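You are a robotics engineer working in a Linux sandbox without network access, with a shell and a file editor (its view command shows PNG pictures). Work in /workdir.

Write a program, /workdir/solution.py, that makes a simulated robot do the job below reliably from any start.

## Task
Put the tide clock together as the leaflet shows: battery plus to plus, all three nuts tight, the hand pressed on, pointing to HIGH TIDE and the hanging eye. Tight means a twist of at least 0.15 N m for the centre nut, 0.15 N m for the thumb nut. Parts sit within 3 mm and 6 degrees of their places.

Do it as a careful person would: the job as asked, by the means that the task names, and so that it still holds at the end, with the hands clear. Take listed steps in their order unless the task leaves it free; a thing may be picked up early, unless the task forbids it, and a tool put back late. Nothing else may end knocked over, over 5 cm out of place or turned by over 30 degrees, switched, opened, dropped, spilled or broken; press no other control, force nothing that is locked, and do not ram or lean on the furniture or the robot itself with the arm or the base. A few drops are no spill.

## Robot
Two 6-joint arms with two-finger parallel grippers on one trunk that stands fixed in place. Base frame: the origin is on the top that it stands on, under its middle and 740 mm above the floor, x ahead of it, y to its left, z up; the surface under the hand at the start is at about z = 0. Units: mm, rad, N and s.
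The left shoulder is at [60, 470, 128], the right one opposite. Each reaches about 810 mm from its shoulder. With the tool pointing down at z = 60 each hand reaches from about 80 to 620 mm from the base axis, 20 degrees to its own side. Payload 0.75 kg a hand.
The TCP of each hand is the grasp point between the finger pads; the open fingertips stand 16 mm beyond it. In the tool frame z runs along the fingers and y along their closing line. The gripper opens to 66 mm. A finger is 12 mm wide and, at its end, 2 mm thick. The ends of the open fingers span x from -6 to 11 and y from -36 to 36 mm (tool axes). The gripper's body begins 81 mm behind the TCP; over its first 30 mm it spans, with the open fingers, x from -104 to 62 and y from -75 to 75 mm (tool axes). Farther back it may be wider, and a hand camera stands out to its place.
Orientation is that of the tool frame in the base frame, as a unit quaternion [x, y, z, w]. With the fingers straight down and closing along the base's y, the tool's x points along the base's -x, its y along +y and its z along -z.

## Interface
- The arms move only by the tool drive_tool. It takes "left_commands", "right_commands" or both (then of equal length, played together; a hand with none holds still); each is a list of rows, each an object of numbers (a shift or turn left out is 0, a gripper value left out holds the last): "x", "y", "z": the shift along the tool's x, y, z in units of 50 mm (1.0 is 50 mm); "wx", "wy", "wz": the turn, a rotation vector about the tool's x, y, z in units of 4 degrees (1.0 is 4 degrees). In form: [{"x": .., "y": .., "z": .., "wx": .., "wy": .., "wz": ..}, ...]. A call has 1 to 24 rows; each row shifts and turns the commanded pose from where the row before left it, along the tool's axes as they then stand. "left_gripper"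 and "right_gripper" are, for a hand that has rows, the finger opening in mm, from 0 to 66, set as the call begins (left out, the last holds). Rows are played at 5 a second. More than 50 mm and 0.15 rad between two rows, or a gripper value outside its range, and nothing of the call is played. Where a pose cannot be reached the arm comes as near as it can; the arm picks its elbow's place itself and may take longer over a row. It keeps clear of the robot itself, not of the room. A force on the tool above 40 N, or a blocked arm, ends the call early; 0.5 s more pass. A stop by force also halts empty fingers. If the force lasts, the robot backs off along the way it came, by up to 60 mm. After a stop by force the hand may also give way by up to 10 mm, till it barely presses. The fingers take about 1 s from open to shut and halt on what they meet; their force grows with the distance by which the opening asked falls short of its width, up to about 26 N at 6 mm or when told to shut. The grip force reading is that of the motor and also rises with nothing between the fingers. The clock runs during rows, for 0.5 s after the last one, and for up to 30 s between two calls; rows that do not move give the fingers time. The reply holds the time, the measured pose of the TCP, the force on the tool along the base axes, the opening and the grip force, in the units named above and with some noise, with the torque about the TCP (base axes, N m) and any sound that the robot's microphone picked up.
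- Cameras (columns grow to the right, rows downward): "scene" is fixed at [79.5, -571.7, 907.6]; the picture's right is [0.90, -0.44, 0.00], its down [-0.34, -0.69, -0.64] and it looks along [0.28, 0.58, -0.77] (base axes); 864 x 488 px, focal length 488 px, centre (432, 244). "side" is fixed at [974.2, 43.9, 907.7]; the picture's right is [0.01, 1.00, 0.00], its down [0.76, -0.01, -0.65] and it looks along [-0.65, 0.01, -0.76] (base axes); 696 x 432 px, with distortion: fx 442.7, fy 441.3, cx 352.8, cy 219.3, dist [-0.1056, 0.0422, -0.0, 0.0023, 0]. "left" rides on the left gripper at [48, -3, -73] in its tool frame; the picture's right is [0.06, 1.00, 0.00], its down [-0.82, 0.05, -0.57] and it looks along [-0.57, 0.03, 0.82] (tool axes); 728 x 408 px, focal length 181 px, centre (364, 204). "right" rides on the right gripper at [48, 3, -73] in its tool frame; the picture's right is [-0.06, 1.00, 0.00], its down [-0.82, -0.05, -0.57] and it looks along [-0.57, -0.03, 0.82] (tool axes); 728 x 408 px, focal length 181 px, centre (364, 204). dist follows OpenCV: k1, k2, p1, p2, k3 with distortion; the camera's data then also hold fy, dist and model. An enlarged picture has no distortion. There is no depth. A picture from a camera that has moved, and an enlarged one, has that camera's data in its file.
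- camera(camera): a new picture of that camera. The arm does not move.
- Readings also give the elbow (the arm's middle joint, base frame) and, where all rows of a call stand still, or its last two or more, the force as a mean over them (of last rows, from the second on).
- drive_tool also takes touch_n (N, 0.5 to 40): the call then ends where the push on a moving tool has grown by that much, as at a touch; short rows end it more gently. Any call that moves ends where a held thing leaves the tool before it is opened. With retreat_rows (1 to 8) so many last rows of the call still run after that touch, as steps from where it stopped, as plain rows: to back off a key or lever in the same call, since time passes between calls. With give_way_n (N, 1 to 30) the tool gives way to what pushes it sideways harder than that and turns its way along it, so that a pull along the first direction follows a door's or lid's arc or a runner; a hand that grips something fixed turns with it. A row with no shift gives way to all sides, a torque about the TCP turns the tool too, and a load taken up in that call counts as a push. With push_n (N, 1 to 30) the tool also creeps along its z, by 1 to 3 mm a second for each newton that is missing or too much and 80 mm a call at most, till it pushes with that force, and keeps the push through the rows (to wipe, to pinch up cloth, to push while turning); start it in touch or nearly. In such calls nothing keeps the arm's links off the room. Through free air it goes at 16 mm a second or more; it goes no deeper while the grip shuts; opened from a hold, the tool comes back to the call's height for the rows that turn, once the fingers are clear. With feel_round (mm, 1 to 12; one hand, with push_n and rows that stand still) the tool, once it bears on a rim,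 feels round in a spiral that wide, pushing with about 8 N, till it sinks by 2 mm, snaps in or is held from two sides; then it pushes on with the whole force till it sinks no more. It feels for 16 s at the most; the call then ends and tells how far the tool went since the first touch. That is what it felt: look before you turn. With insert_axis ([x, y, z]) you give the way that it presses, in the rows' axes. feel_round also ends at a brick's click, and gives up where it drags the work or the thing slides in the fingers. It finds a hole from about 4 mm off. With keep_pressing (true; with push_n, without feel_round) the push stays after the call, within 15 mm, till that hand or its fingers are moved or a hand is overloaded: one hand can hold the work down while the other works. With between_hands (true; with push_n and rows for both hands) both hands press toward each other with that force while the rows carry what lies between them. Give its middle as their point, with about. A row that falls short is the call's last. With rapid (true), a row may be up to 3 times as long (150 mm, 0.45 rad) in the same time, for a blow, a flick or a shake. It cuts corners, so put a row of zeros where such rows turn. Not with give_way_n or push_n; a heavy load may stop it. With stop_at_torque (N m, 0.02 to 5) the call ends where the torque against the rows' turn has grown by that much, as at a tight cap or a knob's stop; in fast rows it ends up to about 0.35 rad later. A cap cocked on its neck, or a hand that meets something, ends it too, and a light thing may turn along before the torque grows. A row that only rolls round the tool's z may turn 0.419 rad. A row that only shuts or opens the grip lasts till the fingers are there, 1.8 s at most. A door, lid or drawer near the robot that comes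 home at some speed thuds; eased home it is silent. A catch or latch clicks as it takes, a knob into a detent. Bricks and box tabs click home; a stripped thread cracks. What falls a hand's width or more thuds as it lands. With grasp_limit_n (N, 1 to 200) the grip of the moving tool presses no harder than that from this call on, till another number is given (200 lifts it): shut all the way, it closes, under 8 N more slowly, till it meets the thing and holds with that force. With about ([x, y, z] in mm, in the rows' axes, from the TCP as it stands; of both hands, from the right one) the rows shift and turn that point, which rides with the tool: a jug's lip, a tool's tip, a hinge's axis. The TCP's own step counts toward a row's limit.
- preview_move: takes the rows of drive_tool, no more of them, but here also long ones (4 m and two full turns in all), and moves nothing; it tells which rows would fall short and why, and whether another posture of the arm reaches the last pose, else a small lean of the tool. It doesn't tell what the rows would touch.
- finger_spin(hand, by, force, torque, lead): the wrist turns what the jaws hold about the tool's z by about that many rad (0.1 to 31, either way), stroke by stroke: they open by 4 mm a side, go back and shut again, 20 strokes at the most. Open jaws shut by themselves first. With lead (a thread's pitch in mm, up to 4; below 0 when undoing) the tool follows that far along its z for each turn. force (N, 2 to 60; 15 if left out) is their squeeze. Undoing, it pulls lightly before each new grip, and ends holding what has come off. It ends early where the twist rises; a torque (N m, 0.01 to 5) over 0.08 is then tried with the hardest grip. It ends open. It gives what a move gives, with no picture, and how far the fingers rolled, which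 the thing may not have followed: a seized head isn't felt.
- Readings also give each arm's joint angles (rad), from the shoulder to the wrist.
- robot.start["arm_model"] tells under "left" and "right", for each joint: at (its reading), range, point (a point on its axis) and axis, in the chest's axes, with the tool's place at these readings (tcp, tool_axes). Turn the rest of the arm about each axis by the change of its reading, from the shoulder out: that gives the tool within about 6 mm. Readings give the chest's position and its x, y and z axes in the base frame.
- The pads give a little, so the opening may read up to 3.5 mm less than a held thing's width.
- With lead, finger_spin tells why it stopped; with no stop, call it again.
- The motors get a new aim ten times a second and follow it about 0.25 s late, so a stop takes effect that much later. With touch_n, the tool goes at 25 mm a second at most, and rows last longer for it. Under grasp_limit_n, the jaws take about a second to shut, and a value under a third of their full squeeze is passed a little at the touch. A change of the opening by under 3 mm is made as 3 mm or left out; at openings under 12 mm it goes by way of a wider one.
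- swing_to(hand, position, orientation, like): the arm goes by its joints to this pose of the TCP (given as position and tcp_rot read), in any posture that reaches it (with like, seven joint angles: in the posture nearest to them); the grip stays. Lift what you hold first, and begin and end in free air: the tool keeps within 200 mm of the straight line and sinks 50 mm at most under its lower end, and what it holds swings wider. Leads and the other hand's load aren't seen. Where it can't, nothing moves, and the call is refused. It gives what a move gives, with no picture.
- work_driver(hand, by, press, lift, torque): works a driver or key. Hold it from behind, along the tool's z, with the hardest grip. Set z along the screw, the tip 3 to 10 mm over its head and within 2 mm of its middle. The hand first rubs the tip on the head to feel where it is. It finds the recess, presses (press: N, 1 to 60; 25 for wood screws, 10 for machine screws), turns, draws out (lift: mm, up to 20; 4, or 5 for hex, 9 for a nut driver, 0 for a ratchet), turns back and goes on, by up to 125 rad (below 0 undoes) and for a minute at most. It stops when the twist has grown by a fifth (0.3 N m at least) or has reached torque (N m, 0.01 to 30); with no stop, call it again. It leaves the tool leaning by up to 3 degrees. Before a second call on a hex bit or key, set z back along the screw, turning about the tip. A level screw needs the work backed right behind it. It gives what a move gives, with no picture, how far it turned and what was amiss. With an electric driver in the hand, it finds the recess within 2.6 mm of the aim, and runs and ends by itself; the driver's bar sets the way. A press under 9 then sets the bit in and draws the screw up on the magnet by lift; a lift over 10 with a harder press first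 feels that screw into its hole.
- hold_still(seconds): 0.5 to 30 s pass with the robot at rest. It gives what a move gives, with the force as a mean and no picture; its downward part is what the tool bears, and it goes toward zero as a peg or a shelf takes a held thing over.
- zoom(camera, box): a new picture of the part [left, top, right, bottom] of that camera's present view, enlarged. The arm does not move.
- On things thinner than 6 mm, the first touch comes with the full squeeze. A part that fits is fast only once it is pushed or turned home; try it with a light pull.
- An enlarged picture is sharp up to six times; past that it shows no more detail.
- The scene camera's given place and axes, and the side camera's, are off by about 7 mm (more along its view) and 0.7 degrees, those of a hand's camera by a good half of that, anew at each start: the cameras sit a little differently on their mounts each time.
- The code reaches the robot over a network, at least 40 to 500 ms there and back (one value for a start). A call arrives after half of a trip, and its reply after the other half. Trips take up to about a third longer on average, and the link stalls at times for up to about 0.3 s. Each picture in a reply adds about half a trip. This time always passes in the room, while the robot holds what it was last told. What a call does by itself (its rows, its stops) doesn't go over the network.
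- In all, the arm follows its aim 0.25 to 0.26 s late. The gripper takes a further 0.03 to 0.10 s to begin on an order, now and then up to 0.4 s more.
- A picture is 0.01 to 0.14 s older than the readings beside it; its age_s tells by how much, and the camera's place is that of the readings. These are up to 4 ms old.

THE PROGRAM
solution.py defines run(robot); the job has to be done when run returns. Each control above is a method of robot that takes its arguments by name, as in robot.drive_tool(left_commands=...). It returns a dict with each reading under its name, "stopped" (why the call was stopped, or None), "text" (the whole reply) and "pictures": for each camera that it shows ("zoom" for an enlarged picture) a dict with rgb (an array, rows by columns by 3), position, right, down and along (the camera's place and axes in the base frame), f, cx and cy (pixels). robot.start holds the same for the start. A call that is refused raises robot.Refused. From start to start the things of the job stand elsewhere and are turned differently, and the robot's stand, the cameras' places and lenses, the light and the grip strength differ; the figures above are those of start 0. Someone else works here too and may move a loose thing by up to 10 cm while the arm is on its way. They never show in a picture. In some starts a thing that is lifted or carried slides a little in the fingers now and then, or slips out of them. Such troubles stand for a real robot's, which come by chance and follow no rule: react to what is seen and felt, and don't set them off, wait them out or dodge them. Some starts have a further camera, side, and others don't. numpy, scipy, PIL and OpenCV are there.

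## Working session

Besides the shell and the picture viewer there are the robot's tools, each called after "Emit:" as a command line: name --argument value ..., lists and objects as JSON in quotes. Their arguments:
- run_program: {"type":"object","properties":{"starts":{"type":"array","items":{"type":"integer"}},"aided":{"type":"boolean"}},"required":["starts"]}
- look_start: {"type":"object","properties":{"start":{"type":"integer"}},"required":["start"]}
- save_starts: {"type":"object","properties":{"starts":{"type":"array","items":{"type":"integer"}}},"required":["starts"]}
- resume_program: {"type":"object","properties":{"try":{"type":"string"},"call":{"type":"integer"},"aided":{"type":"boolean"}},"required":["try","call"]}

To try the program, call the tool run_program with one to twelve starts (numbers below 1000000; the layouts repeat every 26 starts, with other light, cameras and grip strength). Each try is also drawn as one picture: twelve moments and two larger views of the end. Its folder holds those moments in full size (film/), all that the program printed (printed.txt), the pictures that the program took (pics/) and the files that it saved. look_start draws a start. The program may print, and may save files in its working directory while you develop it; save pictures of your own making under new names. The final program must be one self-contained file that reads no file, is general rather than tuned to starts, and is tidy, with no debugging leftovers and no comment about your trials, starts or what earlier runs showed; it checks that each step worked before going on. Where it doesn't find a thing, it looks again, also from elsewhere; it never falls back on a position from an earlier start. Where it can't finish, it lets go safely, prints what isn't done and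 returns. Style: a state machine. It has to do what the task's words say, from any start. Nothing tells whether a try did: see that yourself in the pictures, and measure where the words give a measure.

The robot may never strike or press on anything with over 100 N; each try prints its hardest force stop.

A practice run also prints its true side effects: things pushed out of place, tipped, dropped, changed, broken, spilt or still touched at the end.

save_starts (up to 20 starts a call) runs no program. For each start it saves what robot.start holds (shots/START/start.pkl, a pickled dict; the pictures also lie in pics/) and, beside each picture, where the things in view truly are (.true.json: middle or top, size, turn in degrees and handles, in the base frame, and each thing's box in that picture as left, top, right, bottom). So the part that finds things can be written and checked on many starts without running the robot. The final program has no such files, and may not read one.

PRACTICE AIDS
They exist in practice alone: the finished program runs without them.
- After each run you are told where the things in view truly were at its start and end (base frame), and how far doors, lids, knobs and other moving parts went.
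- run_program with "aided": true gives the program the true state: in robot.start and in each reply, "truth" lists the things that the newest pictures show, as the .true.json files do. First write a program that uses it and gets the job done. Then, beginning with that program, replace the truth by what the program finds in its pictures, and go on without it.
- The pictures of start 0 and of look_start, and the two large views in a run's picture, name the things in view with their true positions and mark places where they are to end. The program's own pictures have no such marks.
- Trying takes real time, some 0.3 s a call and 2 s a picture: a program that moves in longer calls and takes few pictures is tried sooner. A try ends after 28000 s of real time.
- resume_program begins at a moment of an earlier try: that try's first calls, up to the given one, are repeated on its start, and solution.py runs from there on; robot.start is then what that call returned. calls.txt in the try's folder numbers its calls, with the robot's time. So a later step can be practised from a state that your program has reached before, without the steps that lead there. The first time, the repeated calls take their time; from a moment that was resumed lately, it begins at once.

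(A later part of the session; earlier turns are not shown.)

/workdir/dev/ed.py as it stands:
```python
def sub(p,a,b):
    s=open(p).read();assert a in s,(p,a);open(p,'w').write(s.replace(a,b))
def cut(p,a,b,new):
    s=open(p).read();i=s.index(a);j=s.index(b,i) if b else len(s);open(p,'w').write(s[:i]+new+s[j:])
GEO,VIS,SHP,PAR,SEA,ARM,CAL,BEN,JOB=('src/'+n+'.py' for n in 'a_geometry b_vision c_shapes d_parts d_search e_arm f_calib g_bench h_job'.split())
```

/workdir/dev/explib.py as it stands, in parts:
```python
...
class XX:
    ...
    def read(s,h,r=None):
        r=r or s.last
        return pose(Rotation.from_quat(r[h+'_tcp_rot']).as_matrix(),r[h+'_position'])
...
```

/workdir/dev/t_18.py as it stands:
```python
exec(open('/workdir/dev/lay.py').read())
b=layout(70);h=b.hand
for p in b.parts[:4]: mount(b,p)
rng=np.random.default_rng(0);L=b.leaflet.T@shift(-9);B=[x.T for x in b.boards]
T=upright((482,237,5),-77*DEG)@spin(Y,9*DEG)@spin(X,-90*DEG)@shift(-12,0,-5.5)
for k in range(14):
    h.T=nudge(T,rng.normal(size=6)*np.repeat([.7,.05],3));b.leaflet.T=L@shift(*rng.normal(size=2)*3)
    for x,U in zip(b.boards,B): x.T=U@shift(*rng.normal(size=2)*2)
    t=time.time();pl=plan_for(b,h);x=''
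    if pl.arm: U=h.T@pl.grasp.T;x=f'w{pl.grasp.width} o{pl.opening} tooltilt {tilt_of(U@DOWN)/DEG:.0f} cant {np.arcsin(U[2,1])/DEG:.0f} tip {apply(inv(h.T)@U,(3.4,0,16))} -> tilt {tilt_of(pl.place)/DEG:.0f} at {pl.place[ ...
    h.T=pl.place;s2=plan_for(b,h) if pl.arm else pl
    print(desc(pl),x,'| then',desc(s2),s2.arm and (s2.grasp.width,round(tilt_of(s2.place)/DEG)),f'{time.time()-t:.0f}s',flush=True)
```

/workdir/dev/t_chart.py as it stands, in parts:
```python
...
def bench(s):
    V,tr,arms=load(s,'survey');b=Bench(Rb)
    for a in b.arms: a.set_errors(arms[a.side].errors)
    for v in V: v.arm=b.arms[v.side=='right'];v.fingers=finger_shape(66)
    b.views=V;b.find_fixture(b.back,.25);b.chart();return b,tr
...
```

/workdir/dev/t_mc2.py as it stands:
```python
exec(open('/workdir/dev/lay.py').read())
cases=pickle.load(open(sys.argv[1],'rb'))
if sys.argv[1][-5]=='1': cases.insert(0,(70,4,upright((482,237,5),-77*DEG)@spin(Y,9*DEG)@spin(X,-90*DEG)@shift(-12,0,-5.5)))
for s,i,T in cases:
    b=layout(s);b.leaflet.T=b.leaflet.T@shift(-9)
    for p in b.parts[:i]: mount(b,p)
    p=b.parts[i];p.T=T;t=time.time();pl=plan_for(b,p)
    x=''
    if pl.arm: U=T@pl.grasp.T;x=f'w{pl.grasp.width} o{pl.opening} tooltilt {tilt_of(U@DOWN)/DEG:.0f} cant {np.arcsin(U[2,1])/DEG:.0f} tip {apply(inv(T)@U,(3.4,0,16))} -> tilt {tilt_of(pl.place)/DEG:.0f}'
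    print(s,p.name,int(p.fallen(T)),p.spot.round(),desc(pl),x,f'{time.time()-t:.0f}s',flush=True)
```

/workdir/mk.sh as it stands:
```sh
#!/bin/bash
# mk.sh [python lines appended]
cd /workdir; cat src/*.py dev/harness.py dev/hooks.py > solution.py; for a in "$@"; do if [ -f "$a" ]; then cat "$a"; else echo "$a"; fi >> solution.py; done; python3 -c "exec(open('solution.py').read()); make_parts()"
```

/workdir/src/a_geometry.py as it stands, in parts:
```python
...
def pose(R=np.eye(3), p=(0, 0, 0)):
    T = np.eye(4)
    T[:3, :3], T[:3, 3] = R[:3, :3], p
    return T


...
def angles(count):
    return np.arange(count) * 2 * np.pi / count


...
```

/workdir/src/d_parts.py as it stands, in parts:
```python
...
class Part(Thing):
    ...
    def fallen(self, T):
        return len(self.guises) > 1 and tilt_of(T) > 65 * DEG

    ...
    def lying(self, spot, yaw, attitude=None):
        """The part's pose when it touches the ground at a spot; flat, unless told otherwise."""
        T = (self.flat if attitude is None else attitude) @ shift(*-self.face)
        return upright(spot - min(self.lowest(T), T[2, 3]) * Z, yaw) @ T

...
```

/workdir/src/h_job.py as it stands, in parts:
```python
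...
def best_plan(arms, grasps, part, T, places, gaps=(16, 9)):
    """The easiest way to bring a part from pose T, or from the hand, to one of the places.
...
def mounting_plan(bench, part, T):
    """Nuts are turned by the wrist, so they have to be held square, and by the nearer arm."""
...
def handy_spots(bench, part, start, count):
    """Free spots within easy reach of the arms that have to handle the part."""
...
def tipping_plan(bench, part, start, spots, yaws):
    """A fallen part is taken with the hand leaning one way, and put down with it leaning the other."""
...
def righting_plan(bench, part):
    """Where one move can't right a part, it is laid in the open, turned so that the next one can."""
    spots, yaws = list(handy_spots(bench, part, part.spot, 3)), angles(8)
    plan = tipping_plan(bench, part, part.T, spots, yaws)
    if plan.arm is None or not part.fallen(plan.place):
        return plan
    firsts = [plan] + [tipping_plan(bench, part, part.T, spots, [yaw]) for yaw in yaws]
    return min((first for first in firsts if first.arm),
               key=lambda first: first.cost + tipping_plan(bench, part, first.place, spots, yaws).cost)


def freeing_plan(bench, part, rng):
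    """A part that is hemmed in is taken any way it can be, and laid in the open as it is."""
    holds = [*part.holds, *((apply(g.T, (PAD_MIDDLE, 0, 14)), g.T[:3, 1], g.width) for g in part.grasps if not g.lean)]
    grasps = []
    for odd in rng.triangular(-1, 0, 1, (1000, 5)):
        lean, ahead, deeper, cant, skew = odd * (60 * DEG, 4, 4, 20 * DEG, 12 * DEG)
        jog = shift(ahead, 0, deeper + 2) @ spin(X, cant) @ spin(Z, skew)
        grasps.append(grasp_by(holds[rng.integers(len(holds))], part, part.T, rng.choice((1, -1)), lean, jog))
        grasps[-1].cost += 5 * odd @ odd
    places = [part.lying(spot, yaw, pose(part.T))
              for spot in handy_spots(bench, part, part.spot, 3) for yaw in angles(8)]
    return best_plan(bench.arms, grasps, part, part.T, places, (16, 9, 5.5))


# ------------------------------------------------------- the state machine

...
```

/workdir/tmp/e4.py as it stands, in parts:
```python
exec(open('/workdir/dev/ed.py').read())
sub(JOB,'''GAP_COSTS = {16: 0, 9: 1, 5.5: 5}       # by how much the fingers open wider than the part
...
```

```bash
cd /workdir; cat > tmp/e5.py <<'E'
exec(open('/workdir/dev/ed.py').read())
cut(JOB,'''    places = [part.lying(spot, yaw, pose(part.T))
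''','''# ------------------------------------------------------- the state''','''    spots, yaws = list(handy_spots(bench, part, part.spot, 3)), angles(8)

    def cost_from(T):
        return (tipping_plan(bench, part, T, spots, yaws) if part.fallen(T) else mounting_plan(bench, part, T)).cost

    places = sorted((part.lying(spot, yaw, pose(part.T)) for spot in spots for yaw in yaws), key=cost_from)
    return best_plan(bench.arms, grasps, part, part.T, places[:6], (16, 9, 5.5))


''')
E
python3 tmp/e5.py; sed -i 's/range(14)/range(8)/' dev/t_18.py
(timeout 560 python3 dev/t_18.py > tmp/a.txt 2>&1 & (timeout 280 python3 dev/t_mc2.py tmp/mc1.pkl; timeout 280 python3 dev/t_mc2.py tmp/mc0.pkl) > tmp/b.txt 2>&1; wait); cat tmp/a.txt; cut -c1-70 tmp/b.txt | grep -v "w1[13] "; awk '{print $NF}' tmp/b.txt | sort -n | tail -3
```

```text
18.5lR w10.4 o19.4 tooltilt 20 cant 0 tip [1.   1.73 4.98] -> tilt 89 at [385. 243.  16.] | then 4.5lR (14, 9) 4s
3.4lR w14 o30 tooltilt 8 cant 2 tip [ 0.35  1.9  11.25] -> tilt 92 at [387. 278.  15.] | then 4.7lR (14, 12) 9s
4.1lR w14 o30 tooltilt 8 cant 2 tip [ 0.41  1.88 11.26] -> tilt 92 at [403. 278.  15.] | then 5.0lR (14, 12) 9s
4.2lR w14 o30 tooltilt 9 cant -4 tip [ 0.55  3.1  11.75] -> tilt 85 at [401. 242.  18.] | then 3.6lR (14, 5) 8s
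4.4lR w14 o30 tooltilt 8 cant 2 tip [ 0.45  1.83 11.3 ] -> tilt 93 at [387. 310.  16.] | then 4.9lR (14, 13) 9s
3.4lR w14 o30 tooltilt 8 cant 2 tip [ 0.36  1.91 11.24] -> tilt 92 at [401. 242.  15.] | then 4.7lR (14, 12) 10s
3.8lR w14 o30 tooltilt 8 cant 2 tip [ 0.48  1.83 11.3 ] -> tilt 93 at [387. 310.  17.] | then 4.9lR (14, 13) 9s
4.2lR w14 o30 tooltilt 8 cant 2 tip [ 0.54  2.03 11.04] -> tilt 86 at [403. 310.  18.] | then 3.8lR (14, 6) 10s
70 hand 1 [476. 248.   7.] 3.5lR w14 o30 tooltilt 8 cant 2 tip [ 0.38 
15 centre nut 1 [411. -75.  19.] 12.2lR w21.9 o30.9 tooltilt 38 cant -
16 hand 1 [476. 350.   8.] 2.9lR w14 o30 tooltilt 1 cant -0 tip [ 0.29
17 hand 0 [488. 257.   2.] 2.4lR w14 o30 tooltilt 10 cant 3 tip [-0.11
18 hand 0 [487. 229.   2.] 1.1lR w14 o30 tooltilt 6 cant 0 tip [-0.01 
20 battery 0 [174. 391.   7.] inf  5s
20 hand 0 [405. 212.   2.] 1.7lR w14 o30 tooltilt 7 cant -6 tip [-0.22
20 hand 0 [476. 228.   2.] 1.6lR w14 o30 tooltilt 6 cant 0 tip [-0.01 
20 hand 0 [433. 126.   2.] 4.3lR w14 o23 tooltilt 11 cant -6 tip [0.23
20 hand 0 [474. 152.   2.] 0.9lR w14 o30 tooltilt 10 cant 3 tip [-0.11
21 hand 0 [171. 503.   2.] 3.8lR w14 o30 tooltilt 26 cant -1 tip [-0.0
23 hand 0 [523. 348.   2.] 2.7lR w14 o30 tooltilt 24 cant -2 tip [-0.0
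23 hand 1 [510. 332.   8.] 8.4lR w14 o19.5 tooltilt 24 cant 2 tip [ 0.
23 hand 1 [478. 344.   7.] 9.9lR w56 o61.5 tooltilt 22 cant -2 tip [11
25 hand 0 [499. 320.   2.] 2.8lR w14 o30 tooltilt 24 cant -2 tip [-0.0
0 centre nut 1 [ 354. -127.   19.] 6.0rR w21.9 o30.9 tooltilt 30 cant 
0 hand 0 [546. 394.   2.] 2.8lR w14 o30 tooltilt 15 cant 3 tip [0.06 2
3 thumb nut 0 [ 634. -123.   13.] inf  5s
6 movement 1 [171. 380.  22.] inf  3s
6 movement 1 [190. 494.  22.] 4.5lR w44 o60 tooltilt 35 cant -0 tip [ 
7 centre nut 0 [ 282. -124.   19.] 12.2lR w21.9 o30.9 tooltilt 51 cant
10 centre nut 1 [ 352. -151.   19.] 8.1rR w21.9 o27.4 tooltilt 16 cant
10 hand 0 [125. 589.   2.] 2.2lR w14 o30 tooltilt 24 cant -2 tip [-0.0
10 hand 1 [129. 575.   7.] 18.0lR w10.4 o26.4 tooltilt 20 cant -0 tip 
12 thumb nut 1 [ 592. -116.   12.] inf  12s
13s
14s
17s
```

```bash
cd /workdir; cat > tmp/e6.py <<'E'
exec(open('/workdir/dev/ed.py').read())
sub(JOB,'''    grasps = []
    for odd''','''    grasps = list(part.grasps)
    for odd''')
sub(JOB,'places[:6]','places[:8]')
E
python3 tmp/e6.py; sed -n '/^def freeing_plan/,/^# ---/p' src/h_job.py
(timeout 500 python3 dev/t_mc2.py tmp/mc1.pkl > tmp/a.txt 2>&1 & timeout 500 python3 dev/t_mc2.py tmp/mc0.pkl > tmp/b.txt 2>&1; wait); cat tmp/a.txt tmp/b.txt | grep -E "inf|battery|^70|hand 1|movement"; ./mk.sh; cat src/*.py > tmp/solution_045.py
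```

```text
def freeing_plan(bench, part, rng):
    """A part that is hemmed in is taken any way it can be, and laid in the open as it is."""
    holds = [*part.holds, *((apply(g.T, (PAD_MIDDLE, 0, 14)), g.T[:3, 1], g.width) for g in part.grasps if not g.lean)]
    grasps = list(part.grasps)
    for odd in rng.triangular(-1, 0, 1, (1000, 5)):
        lean, ahead, deeper, cant, skew = odd * (60 * DEG, 4, 4, 20 * DEG, 12 * DEG)
        jog = shift(ahead, 0, deeper + 2) @ spin(X, cant) @ spin(Z, skew)
        grasps.append(grasp_by(holds[rng.integers(len(holds))], part, part.T, rng.choice((1, -1)), lean, jog))
        grasps[-1].cost += 5 * odd @ odd
    spots, yaws = list(handy_spots(bench, part, part.spot, 3)), angles(8)

    def cost_from(T):
        return (tipping_plan(bench, part, T, spots, yaws) if part.fallen(T) else mounting_plan(bench, part, T)).cost

    places = sorted((part.lying(spot, yaw, pose(part.T)) for spot in spots for yaw in yaws), key=cost_from)
    return best_plan(bench.arms, grasps, part, part.T, places[:8], (16, 9, 5.5))


# ------------------------------------------------------- the state machine
70 hand 1 [476. 248.   7.] 3.5lR w14 o30 tooltilt 8 cant 2 tip [ 0.38  1.95 11.18] -> tilt 90 8s
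16 hand 1 [476. 350.   8.] 2.8lR w14 o30 tooltilt 1 cant -0 tip [ 0.29 -0.02  7.19] -> tilt 180 6s
20 battery 0 [174. 391.   7.] 6.9lR-13 w51 o56.5 tooltilt 13 cant 0 tip [2.56 1.36 0.  ] -> tilt 90 5s
23 hand 1 [510. 332.   8.] 8.4lR w14 o19.5 tooltilt 24 cant 2 tip [ 0.32 -0.01  4.44] -> tilt 180 7s
23 hand 1 [478. 344.   7.] 9.9lR w56 o61.5 tooltilt 22 cant -2 tip [11.86  1.05 -0.52] -> tilt 90 12s
3 thumb nut 0 [ 634. -123.   13.] inf  5s
6 movement 1 [171. 380.  22.] inf  4s
6 movement 1 [190. 494.  22.] 4.5lR w44 o60 tooltilt 35 cant -0 tip [ 9.11  4.2  10.94] -> tilt 90 4s
10 hand 1 [129. 575.   7.] 18.0lR w10.4 o26.4 tooltilt 20 cant -0 tip [-0.68  1.88  5.  ] -> tilt 90 5s
12 thumb nut 1 [ 592. -116.   12.] inf  13s
```

Emit:
run_program --starts '[156,157,158,159,160,161,162,163,165,166,167,174]'

```text
start 156: the program ran to its end; ended at 2722 s after 836 calls; force stops 1, the hardest at 41 N; side effects: none; picture: runs/045_start156/film.png
truly, at the start (base frame, mm): tide clock back middle [344.0, 102.0, 35.0], turned -88.0 degrees; clock movement middle [254.0, 509.0, 30.0], turned -166.0 degrees; tide dial middle [385.0, 340.0, 26.0], turned -90.0 degrees; porthole rim middle [360.0, -149.0, 27.0], turned -180.0 degrees; battery middle [348.0, 264.0, 15.0], turned 18.0 degrees; centre nut middle [357.0, -56.0, 14.0], turned 81.0 degrees; clock hand middle [527.0, 487.0, 6.0], turned -89.0 degrees; thumb nut middle [182.0, -159.0, 7.0], turned -150.0 degrees; thumb nut middle [198.0, -306.0, 15.0], turned 95.0 degrees; movement board middle [335.0, 360.0, 10.0], turned -90.0 degrees; porthole board middle [323.0, -188.0, 4.0], turned -93.0 degrees; tide clock leaflet middle [593.0, 115.0, 133.0], turned -86.0 degrees; toy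 piano key C5 middle [832.0, -399.0, 119.0], slid to -0.0 (shut 0.0, open 8.0)
truly, at the end (base frame, mm): tide clock back middle [345.0, 101.0, 35.0], turned -88.0 degrees; clock movement middle [346.0, 101.0, 43.0], turned -88.0 degrees; tide dial middle [392.0, 184.0, 13.0], turned 124.0 degrees; porthole rim middle [360.0, -149.0, 27.0], turned -180.0 degrees; battery middle [308.0, 100.0, 29.0], turned -88.0 degrees; centre nut middle [357.0, -56.0, 14.0], turned 81.0 degrees; clock hand middle [527.0, 487.0, 6.0], turned -89.0 degrees; thumb nut middle [182.0, -159.0, 7.0], turned -150.0 degrees; thumb nut middle [198.0, -306.0, 15.0], turned 95.0 degrees; movement board middle [335.0, 360.0, 10.0], turned -90.0 degrees; porthole board middle [323.0, -188.0, 4.0], turned -93.0 degrees
truly, parts that move: toy piano key C5 slides from 0 (shut) to 8 (open) mm: -0 at the start, -0 to -0 on the way, -0 at the end
ALIGN: the left arm was stopped: stopped in row 6 (left hand): the held thing left the tool; the 
LOCATE: the dial isn't to be seen
LOCATE: the dial isn't to be seen
LOCATE: the dial isn't to be seen
LOCATE: the dial isn't to be seen
LOCATE: the dial isn't to be seen
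LOCATE: the dial isn't to be seen
LOCATE: the dial isn't to be seen
LOCATE: the dial isn't to be seen
LOCATE: the dial isn't to be seen
LOCATE: the dial isn't to be seen
LOCATE: the dial isn't to be seen
LOCATE: the dial isn't to be seen
LOCATE: the dial isn't to be seen
LOCATE: the dial isn't to be seen
Not done: dial, centre nut, hand, rim, thumb nut, thumb nut.
calls 836 t 2722 END dial

start 157: the program ran to its end; ended at 1946 s after 810 calls; force stops 0; side effects: none; picture: runs/045_start157/film.png
truly, at the start (base frame, mm): tide clock back middle [265.0, 37.0, 35.0], turned -91.0 degrees; clock movement middle [318.0, 473.0, 31.0], turned -133.0 degrees; tide dial middle [343.0, 306.0, 26.0], turned -92.0 degrees; porthole rim middle [325.0, -165.0, 27.0], turned 146.0 degrees; battery middle [114.0, 243.0, 7.0], turned -57.0 degrees; centre nut middle [41.0, -72.0, 6.0], turned -162.0 degrees; clock hand middle [344.0, 195.0, 14.0], turned 97.0 degrees; thumb nut middle [90.0, -157.0, 7.0], turned -13.0 degrees; thumb nut middle [159.0, -167.0, 15.0], turned -91.0 degrees; movement board middle [294.0, 328.0, 10.0], turned -92.0 degrees; porthole board middle [285.0, -210.0, 4.0], turned -90.0 degrees; toy piano key C5 middle [782.0, -449.0, 119.0], slid to -0.0 (shut 0.0, open 8.0); toy piano key C5 sharp middle [796.0, -408.0, 125.0], slid to -0.0 (shut 0.0, open 8.0); tide clock leaflet middle [550.0, 50.0, 133.0], turned -90.0 degrees; toy piano key D5 middle [810.0, -449.0, 119.0], slid to -0.0 (shut 0.0, open 8.0); toy piano key D5 sharp middle [824.0, -408.0, 125.0], slid to -0.0 (shut 0.0, open 8.0)
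truly, at the end (base frame, mm): tide clock back middle [266.0, 36.0, 35.0], turned -92.0 degrees; clock movement middle [267.0, 36.0, 43.0], turned -93.0 degrees; tide dial middle [259.0, 37.0, 43.0], turned -92.0 degrees; porthole rim middle [258.0, 37.0, 37.0], turned 87.0 degrees; centre nut middle [258.0, 37.0, 54.0], turned 149.0 degrees; clock hand middle [270.0, 36.0, 67.0], turned -92.0 degrees; thumb nut middle [256.0, -32.0, 62.0], turned 56.0 degrees; thumb nut middle [261.0, 105.0, 63.0], turned 76.0 degrees; movement board middle [294.0, 328.0, 10.0], turned -92.0 degrees; porthole board middle [285.0, -210.0, 4.0], turned -90.0 degrees
truly, parts that move: toy piano key C5 slides from 0 (shut) to 8 (open) mm: -0 at the start, -0 to -0 on the way, -0 at the end; toy piano key C5 sharp slides from 0 (shut) to 8 (open) mm: -0 at the start, -0 to -0 on the way, -0 at the end; toy piano key D5 slides from 0 (shut) to 8 (open) mm: -0 at the start, -0 to -0 on the way, -0 at the end; toy piano key D5 sharp slides from 0 (shut) to 8 (open) mm: -0 at the start, -0 to -0 on the way, -0 at the end
PICK: the fingers missed the thumb nut
The tide clock is put together.
calls 810 t 1946 END None

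start 158: the program ran to its end; ended at 1708 s after 778 calls; force stops 0; side effects: none; picture: runs/045_start158/film.png
truly, at the start (base frame, mm): tide clock back middle [305.0, 100.0, 35.0], turned -90.0 degrees; clock movement middle [279.0, 454.0, 33.0], turned 38.0 degrees; tide dial middle [394.0, 346.0, 26.0], turned -91.0 degrees; porthole rim middle [300.0, -214.0, 27.0], turned -12.0 degrees; battery middle [321.0, 263.0, 15.0], turned 41.0 degrees; centre nut middle [300.0, -39.0, 14.0], turned -64.0 degrees; clock hand middle [459.0, 414.0, 14.0], turned -63.0 degrees; thumb nut middle [532.0, -161.0, 7.0], turned -109.0 degrees; thumb nut middle [476.0, -155.0, 9.0], turned -35.0 degrees; movement board middle [345.0, 367.0, 10.0], turned -91.0 degrees; porthole board middle [335.0, -160.0, 4.0], turned -90.0 degrees
truly, at the end (base frame, mm): tide clock back middle [302.0, 101.0, 35.0], turned -93.0 degrees; clock movement middle [303.0, 101.0, 43.0], turned -94.0 degrees; tide dial middle [294.0, 101.0, 43.0], turned -93.0 degrees; porthole rim middle [294.0, 102.0, 37.0], turned -93.0 degrees; battery middle [265.0, 103.0, 29.0], turned -93.0 degrees; centre nut middle [294.0, 102.0, 54.0], turned 72.0 degrees; clock hand middle [306.0, 101.0, 67.0], turned -93.0 degrees; thumb nut middle [290.0, 33.0, 62.0], turned -174.0 degrees; thumb nut middle [298.0, 171.0, 63.0], turned 0.0 degrees; movement board middle [345.0, 367.0, 10.0], turned -91.0 degrees; porthole board middle [335.0, -160.0, 4.0], turned -90.0 degrees
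truly, parts that move: toy piano key C5 sharp slides from 0 (shut) to 8 (open) mm: -0 at the start, -0 to -0 on the way, -0 at the end; toy piano key C5 slides from 0 (shut) to 8 (open) mm: -0 at the start, -0 to -0 on the way, -0 at the end; toy piano key D5 sharp slides from 0 (shut) to 8 (open) mm: -0 at the start, -0 to -0 on the way, -0 at the end; toy piano key D5 slides from 0 (shut) to 8 (open) mm: -0 at the start, -0 to -0 on the way, -0 at the end
The tide clock is put together.
calls 778 t 1708 END None

start 159: the program ran to its end; ended at 2165 s after 853 calls; force stops 0; side effects: none; picture: runs/045_start159/film.png
truly, at the start (base frame, mm): tide clock back middle [337.0, 134.0, 35.0], turned -96.0 degrees; clock movement middle [348.0, 538.0, 31.0], turned -27.0 degrees; tide dial middle [385.0, 370.0, 26.0], turned -90.0 degrees; porthole rim middle [352.0, -217.0, 27.0], turned 2.0 degrees; battery middle [196.0, 308.0, 13.0], turned -168.0 degrees; centre nut middle [318.0, 9.0, 6.0], turned -72.0 degrees; clock hand middle [252.0, 504.0, 14.0], turned 97.0 degrees; thumb nut middle [181.0, -161.0, 10.0], turned 48.0 degrees; thumb nut middle [557.0, -147.0, 7.0], turned -78.0 degrees; porthole board middle [321.0, -172.0, 4.0], turned -88.0 degrees; movement board middle [336.0, 390.0, 10.0], turned -90.0 degrees; tide clock leaflet middle [596.0, 111.0, 133.0], turned -93.0 degrees
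truly, at the end (base frame, mm): tide clock back middle [330.0, 135.0, 35.0], turned -98.0 degrees; clock movement middle [332.0, 134.0, 43.0], turned -98.0 degrees; tide dial middle [322.0, 136.0, 43.0], turned -99.0 degrees; porthole rim middle [323.0, 136.0, 37.0], turned -98.0 degrees; battery middle [294.0, 140.0, 29.0], turned -98.0 degrees; centre nut middle [323.0, 136.0, 54.0], turned 80.0 degrees; clock hand middle [335.0, 134.0, 67.0], turned -97.0 degrees; thumb nut middle [332.0, 204.0, 63.0], turned 128.0 degrees; thumb nut middle [313.0, 67.0, 62.0], turned -141.0 degrees; movement board middle [336.0, 390.0, 10.0], turned -90.0 degrees; porthole board middle [321.0, -172.0, 4.0], turned -88.0 degrees
truly, parts that move: toy piano key D5 slides from 0 (shut) to 8 (open) mm: -0 at the start, -0 to -0 on the way, -0 at the end
The tide clock is put together.
calls 853 t 2165 END None

start 160: the program ran to its end; ended at 2509 s after 1140 calls; force stops 0; side effects: none; picture: runs/045_start160/film.png
truly, at the start (base frame, mm): tide clock back middle [305.0, 100.0, 35.0], turned -90.0 degrees; clock movement middle [250.0, 478.0, 33.0], turned -122.0 degrees; tide dial middle [385.0, 340.0, 26.0], turned -90.0 degrees; porthole rim middle [338.0, -205.0, 27.0], turned 25.0 degrees; battery middle [321.0, 257.0, 15.0], turned 150.0 degrees; centre nut middle [327.0, -26.0, 10.0], turned -18.0 degrees; clock hand middle [397.0, 482.0, 14.0], turned -80.0 degrees; thumb nut middle [465.0, 38.0, 7.0], turned 34.0 degrees; thumb nut middle [55.0, -108.0, 7.0], turned -140.0 degrees; movement board middle [335.0, 360.0, 10.0], turned -90.0 degrees; porthole board middle [298.0, -165.0, 4.0], turned -93.0 degrees; toy piano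 key C5 middle [832.0, -399.0, 119.0], slid to -0.0 (shut 0.0, open 8.0)
truly, at the end (base frame, mm): tide clock back middle [295.0, 105.0, 35.0], turned -93.0 degrees; clock movement middle [296.0, 105.0, 43.0], turned -93.0 degrees; tide dial middle [287.0, 105.0, 43.0], turned -91.0 degrees; porthole rim middle [288.0, 105.0, 37.0], turned 87.0 degrees; battery middle [258.0, 107.0, 29.0], turned -93.0 degrees; centre nut middle [287.0, 105.0, 54.0], turned -138.0 degrees; clock hand middle [299.0, 105.0, 67.0], turned -93.0 degrees; thumb nut middle [283.0, 36.0, 62.0], turned -112.0 degrees; thumb nut middle [290.0, 174.0, 63.0], turned 38.0 degrees; movement board middle [335.0, 360.0, 10.0], turned -90.0 degrees; porthole board middle [298.0, -165.0, 4.0], turned -93.0 degrees
truly, parts that move: toy piano key C5 slides from 0 (shut) to 8 (open) mm: -0 at the start, -0 to -0 on the way, -0 at the end
PICK: the left arm was stopped: stopped in row 9 (left hand): the held thing left the tool; the 
ALIGN: the left arm was stopped: stopped in row 12 (left hand): the held thing left the tool; the
PICK: the left arm was stopped: out of reach
The tide clock is put together.
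calls 1140 t 2509 END None

start 161: the program ran to its end; ended at 2047 s after 853 calls; force stops 0; side effects: none; picture: runs/045_start161/film.png
truly, at the start (base frame, mm): tide clock back middle [305.0, 100.0, 35.0], turned -90.0 degrees; clock movement middle [296.0, 450.0, 33.0], turned -140.0 degrees; tide dial middle [385.0, 340.0, 26.0], turned -90.0 degrees; porthole rim middle [382.0, -120.0, 27.0], turned 40.0 degrees; battery middle [304.0, 236.0, 15.0], turned 95.0 degrees; centre nut middle [183.0, -53.0, 10.0], turned 88.0 degrees; clock hand middle [500.0, 416.0, 6.0], turned 177.0 degrees; thumb nut middle [448.0, 26.0, 7.0], turned -176.0 degrees; thumb nut middle [224.0, -277.0, 15.0], turned -178.0 degrees; movement board middle [335.0, 360.0, 10.0], turned -90.0 degrees; porthole board middle [330.0, -151.0, 4.0], turned -84.0 degrees; tide clock leaflet middle [600.0, 118.0, 133.0], turned -89.0 degrees
truly, at the end (base frame, mm): tide clock back middle [296.0, 98.0, 35.0], turned -92.0 degrees; clock movement middle [298.0, 98.0, 43.0], turned -92.0 degrees; tide dial middle [289.0, 98.0, 43.0], turned -91.0 degrees; porthole rim middle [289.0, 98.0, 37.0], turned -91.0 degrees; battery middle [260.0, 99.0, 29.0], turned -92.0 degrees; centre nut middle [289.0, 98.0, 54.0], turned 152.0 degrees; clock hand middle [301.0, 98.0, 67.0], turned -91.0 degrees; thumb nut middle [290.0, 167.0, 63.0], turned -19.0 degrees; thumb nut middle [287.0, 29.0, 62.0], turned 25.0 degrees; movement board middle [335.0, 360.0, 10.0], turned -90.0 degrees; porthole board middle [330.0, -151.0, 4.0], turned -84.0 degrees
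PICK: the left arm was stopped: stopped in row 8 (left hand): the held thing left the tool; the 
LAY_DOWN: the left arm was stopped: stopped in row 5 (left hand): the held thing left the tool; the 
PICK: the left arm was stopped: stopped in row 8 (left hand): the held thing left the tool; the 
The tide clock is put together.
calls 853 t 2047 END None

start 162: the program ran to its end; ended at 1920 s after 808 calls; force stops 0; side effects: none; picture: runs/045_start162/film.png
truly, at the start (base frame, mm): tide clock back middle [305.0, 100.0, 35.0], turned -90.0 degrees; clock movement middle [202.0, 471.0, 30.0], turned 124.0 degrees; tide dial middle [395.0, 350.0, 26.0], turned -92.0 degrees; porthole rim middle [371.0, -189.0, 27.0], turned 99.0 degrees; battery middle [111.0, 294.0, 7.0], turned -96.0 degrees; centre nut middle [143.0, -36.0, 6.0], turned -39.0 degrees; clock hand middle [381.0, 501.0, 14.0], turned -56.0 degrees; thumb nut middle [149.0, -105.0, 7.0], turned -52.0 degrees; thumb nut middle [458.0, -31.0, 15.0], turned 32.0 degrees; movement board middle [346.0, 372.0, 10.0], turned -92.0 degrees; porthole board middle [351.0, -148.0, 4.0], turned -91.0 degrees
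truly, at the end (base frame, mm): tide clock back middle [300.0, 102.0, 35.0], turned -89.0 degrees; clock movement middle [302.0, 101.0, 43.0], turned -89.0 degrees; tide dial middle [292.0, 102.0, 43.0], turned -89.0 degrees; porthole rim middle [293.0, 101.0, 37.0], turned 91.0 degrees; battery middle [264.0, 101.0, 29.0], turned -88.0 degrees; centre nut middle [293.0, 101.0, 54.0], turned 110.0 degrees; clock hand middle [305.0, 102.0, 67.0], turned -88.0 degrees; thumb nut middle [294.0, 32.0, 62.0], turned 71.0 degrees; thumb nut middle [291.0, 170.0, 63.0], turned -156.0 degrees; movement board middle [346.0, 372.0, 10.0], turned -92.0 degrees; porthole board middle [351.0, -148.0, 4.0], turned -91.0 degrees
truly, parts that move: toy piano key C5 slides from 0 (shut) to 8 (open) mm: -0 at the start, -0 to -0 on the way, -0 at the end
The tide clock is put together.
calls 808 t 1920 END None

start 163: the program ran to its end; ended at 4062 s after 1886 calls; force stops 0; side effects: none; picture: runs/045_start163/film.png
truly, at the start (base frame, mm): tide clock back middle [320.0, 95.0, 35.0], turned -92.0 degrees; clock movement middle [288.0, 516.0, 29.0], turned -95.0 degrees; tide dial middle [385.0, 340.0, 26.0], turned -90.0 degrees; porthole rim middle [350.0, -131.0, 27.0], turned -164.0 degrees; battery middle [224.0, 370.0, 15.0], turned -54.0 degrees; centre nut middle [286.0, -29.0, 14.0], turned -46.0 degrees; clock hand middle [272.0, 394.0, 14.0], turned -179.0 degrees; thumb nut middle [188.0, -301.0, 11.0], turned -66.0 degrees; thumb nut middle [171.0, -146.0, 15.0], turned 114.0 degrees; movement board middle [335.0, 360.0, 10.0], turned -90.0 degrees; porthole board middle [301.0, -155.0, 4.0], turned -88.0 degrees; toy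 piano key C5 middle [832.0, -399.0, 119.0], slid to -0.0 (shut 0.0, open 8.0)
truly, at the end (base frame, mm): tide clock back middle [321.0, 104.0, 35.0], turned -87.0 degrees; clock movement middle [322.0, 104.0, 43.0], turned -87.0 degrees; tide dial middle [313.0, 103.0, 43.0], turned -87.0 degrees; porthole rim middle [314.0, 104.0, 37.0], turned -87.0 degrees; battery middle [284.0, 102.0, 29.0], turned -87.0 degrees; centre nut middle [313.0, 103.0, 54.0], turned 117.0 degrees; clock hand middle [325.0, 104.0, 67.0], turned -87.0 degrees; thumb nut middle [309.0, 172.0, 63.0], turned 81.0 degrees; thumb nut middle [316.0, 35.0, 62.0], turned -99.0 degrees; movement board middle [335.0, 360.0, 10.0], turned -90.0 degrees; porthole board middle [301.0, -155.0, 4.0], turned -88.0 degrees
truly, parts that move: toy piano key C5 slides from 0 (shut) to 8 (open) mm: -0 at the start, -0 to -0 on the way, -0 at the end
CARRY: the back isn't as it was
CARRY: the back isn't as it was
The tide clock is put together.
calls 1886 t 4062 END None

start 165: the program ran to its end; ended at 1923 s after 715 calls; force stops 0; side effects: none; picture: runs/045_start165/film.png
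truly, at the start (base frame, mm): tide clock back middle [316.0, 37.0, 35.0], turned -91.0 degrees; clock movement middle [331.0, 512.0, 29.0], turned -138.0 degrees; tide dial middle [356.0, 331.0, 26.0], turned -85.0 degrees; porthole rim middle [379.0, -201.0, 27.0], turned -88.0 degrees; battery middle [216.0, 327.0, 15.0], turned 4.0 degrees; centre nut middle [305.0, -77.0, 14.0], turned -15.0 degrees; clock hand middle [290.0, 419.0, 14.0], turned 128.0 degrees; thumb nut middle [237.0, -213.0, 15.0], turned -30.0 degrees; thumb nut middle [56.0, -174.0, 7.0], turned 17.0 degrees; movement board middle [305.0, 346.0, 10.0], turned -85.0 degrees; porthole board middle [334.0, -202.0, 4.0], turned -88.0 degrees; toy piano key C5 middle [832.0, -449.0, 119.0], slid to -0.0 (shut 0.0, open 8.0)
truly, at the end (base frame, mm): tide clock back middle [316.0, 37.0, 35.0], turned -92.0 degrees; clock movement middle [317.0, 37.0, 43.0], turned -92.0 degrees; tide dial middle [308.0, 37.0, 43.0], turned -90.0 degrees; porthole rim middle [309.0, 37.0, 37.0], turned -92.0 degrees; battery middle [279.0, 38.0, 29.0], turned -92.0 degrees; centre nut middle [308.0, 37.0, 54.0], turned 147.0 degrees; clock hand middle [320.0, 37.0, 67.0], turned -92.0 degrees; thumb nut middle [311.0, 106.0, 63.0], turned 168.0 degrees; thumb nut middle [306.0, -32.0, 62.0], turned 102.0 degrees; movement board middle [305.0, 346.0, 10.0], turned -85.0 degrees; porthole board middle [334.0, -202.0, 4.0], turned -88.0 degrees
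truly, parts that move: toy piano key C5 slides from 0 (shut) to 8 (open) mm: -0 at the start, -0 to -0 on the way, -0 at the end
The tide clock is put together.
calls 715 t 1923 END None

start 166: the program ran to its end; ended at 2459 s after 918 calls; force stops 0; side effects: none; picture: runs/045_start166/film.png
truly, at the start (base frame, mm): tide clock back middle [346.0, 96.0, 35.0], turned -94.0 degrees; clock movement middle [376.0, 575.0, 25.0], turned 12.0 degrees; tide dial middle [385.0, 340.0, 26.0], turned -90.0 degrees; porthole rim middle [383.0, -158.0, 27.0], turned -92.0 degrees; battery middle [140.0, -10.0, 7.0], turned -78.0 degrees; centre nut middle [288.0, -80.0, 14.0], turned -174.0 degrees; clock hand middle [211.0, 549.0, 6.0], turned -11.0 degrees; thumb nut middle [196.0, -236.0, 10.0], turned 118.0 degrees; thumb nut middle [197.0, -168.0, 9.0], turned 70.0 degrees; movement board middle [335.0, 360.0, 10.0], turned -90.0 degrees; porthole board middle [338.0, -157.0, 4.0], turned -92.0 degrees; tide clock leaflet middle [600.0, 100.0, 133.0], turned -90.0 degrees
truly, at the end (base frame, mm): tide clock back middle [339.0, 100.0, 35.0], turned -95.0 degrees; clock movement middle [341.0, 99.0, 43.0], turned -95.0 degrees; tide dial middle [332.0, 100.0, 43.0], turned -95.0 degrees; porthole rim middle [332.0, 101.0, 37.0], turned -95.0 degrees; battery middle [303.0, 103.0, 29.0], turned -95.0 degrees; centre nut middle [332.0, 100.0, 54.0], turned -28.0 degrees; clock hand middle [344.0, 99.0, 67.0], turned -95.0 degrees; thumb nut middle [338.0, 169.0, 63.0], turned -166.0 degrees; thumb nut middle [325.0, 32.0, 62.0], turned -77.0 degrees; movement board middle [335.0, 360.0, 10.0], turned -90.0 degrees; porthole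 board middle [338.0, -157.0, 4.0], turned -92.0 degrees
PICK: the fingers missed the battery
The tide clock is put together.
calls 918 t 2459 END None

start 167: the program ran to its end; ended at 2060 s after 878 calls; force stops 0; side effects: none; picture: runs/045_start167/film.png
truly, at the start (base frame, mm): tide clock back middle [311.0, 92.0, 35.0], turned -93.0 degrees; clock movement middle [249.0, 451.0, 33.0], turned 82.0 degrees; tide dial middle [388.0, 348.0, 26.0], turned -91.0 degrees; porthole rim middle [371.0, -135.0, 27.0], turned 52.0 degrees; battery middle [376.0, 267.0, 15.0], turned 156.0 degrees; centre nut middle [173.0, 0.0, 6.0], turned 141.0 degrees; clock hand middle [413.0, 445.0, 14.0], turned -177.0 degrees; thumb nut middle [194.0, -127.0, 9.0], turned -49.0 degrees; thumb nut middle [212.0, -271.0, 15.0], turned -25.0 degrees; movement board middle [338.0, 369.0, 10.0], turned -91.0 degrees; porthole board middle [335.0, -160.0, 4.0], turned -90.0 degrees; tide clock leaflet middle [593.0, 112.0, 133.0], turned -91.0 degrees; toy piano key C5 middle [832.0, -399.0, 119.0], slid to -0.0 (shut 0.0, open 8.0)
truly, at the end (base frame, mm): tide clock back middle [309.0, 94.0, 35.0], turned -95.0 degrees; clock movement middle [311.0, 94.0, 43.0], turned -95.0 degrees; tide dial middle [302.0, 94.0, 43.0], turned -95.0 degrees; porthole rim middle [302.0, 94.0, 37.0], turned -95.0 degrees; battery middle [273.0, 97.0, 30.0], turned -95.0 degrees; centre nut middle [302.0, 94.0, 54.0], turned -67.0 degrees; clock hand middle [314.0, 93.0, 67.0], turned -95.0 degrees; thumb nut middle [308.0, 163.0, 63.0], turned 32.0 degrees; thumb nut middle [296.0, 26.0, 62.0], turned 93.0 degrees; movement board middle [338.0, 369.0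, 10.0], turned -91.0 degrees; porthole board middle [335.0, -160.0, 4.0], turned -90.0 degrees
truly, parts that move: toy piano key C5 slides from 0 (shut) to 8 (open) mm: -0 at the start, -0 to -0 on the way, -0 at the end
ALIGN: the left arm was stopped: stopped in row 11 (left hand): the held thing left the tool; the
The tide clock is put together.
calls 878 t 2060 END None

start 174: the program ran to its end; ended at 1973 s after 833 calls; force stops 0; side effects: none; picture: runs/045_start174/film.png
truly, at the start (base frame, mm): tide clock back middle [305.0, 50.0, 35.0], turned -90.0 degrees; clock movement middle [284.0, 463.0, 30.0], turned -17.0 degrees; tide dial middle [385.0, 290.0, 26.0], turned -90.0 degrees; porthole rim middle [389.0, -243.0, 27.0], turned 115.0 degrees; battery middle [117.0, 244.0, 7.0], turned 42.0 degrees; centre nut middle [58.0, -60.0, 6.0], turned 95.0 degrees; clock hand middle [482.0, 237.0, 5.0], turned -77.0 degrees; thumb nut middle [405.0, -80.0, 7.0], turned -122.0 degrees; thumb nut middle [256.0, -200.0, 15.0], turned -49.0 degrees; movement board middle [335.0, 310.0, 10.0], turned -90.0 degrees; tide clock leaflet middle [600.0, 50.0, 133.0], turned -90.0 degrees; porthole board middle [356.0, -249.0, 4.0], turned -90.0 degrees
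truly, at the end (base frame, mm): tide clock back middle [303.0, 50.0, 35.0], turned -91.0 degrees; clock movement middle [304.0, 50.0, 43.0], turned -92.0 degrees; tide dial middle [295.0, 51.0, 43.0], turned -91.0 degrees; porthole rim middle [296.0, 50.0, 37.0], turned -91.0 degrees; battery middle [266.0, 51.0, 29.0], turned -91.0 degrees; centre nut middle [295.0, 50.0, 54.0], turned 24.0 degrees; clock hand middle [307.0, 50.0, 67.0], turned -91.0 degrees; thumb nut middle [294.0, -19.0, 62.0], turned 12.0 degrees; thumb nut middle [297.0, 119.0, 63.0], turned 149.0 degrees; movement board middle [334.0, 310.0, 10.0], turned -90.0 degrees; porthole board middle [356.0, -249.0, 4.0], turned -90.0 degrees
truly, parts that move: radio tuning knob turns from 0 (shut) to 270 (open) degrees: 0 at the start, 0 to 0 on the way, 0 at the end; radio volume knob turns from 0 (shut) to 270 (open) degrees: 0 at the start, 0 to 0 on the way, 0 at the end
PICK: the fingers missed the hand
PICK: the fingers missed the hand
PICK: the fingers missed the hand
The tide clock is put together.
calls 833 t 1973 END None
```

```bash
cd /workdir; ls; wc -l src/*.py; ls runs | tail -30
```

```text
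dev
lg.sh
lx.sh
mk.sh
pics
runs
shots
solution.py
src
start0
tmp
   156 src/a_geometry.py
   283 src/b_vision.py
   179 src/c_shapes.py
   198 src/d_parts.py
   219 src/d_search.py
   372 src/e_arm.py
    66 src/f_calib.py
   272 src/g_bench.py
   543 src/h_job.py
  2288 total
041_start50
041_start66
041_start68
041_start70
041_start71
041_start72
041_start74
041_start75
042_start70
044_start1
044_start122
044_start148
044_start18
044_start2
044_start20
044_start44
044_start70
044_start96
045_start156
045_start157
045_start158
045_start159
045_start160
045_start161
045_start162
045_start163
045_start165
045_start166
045_start167
045_start174
```

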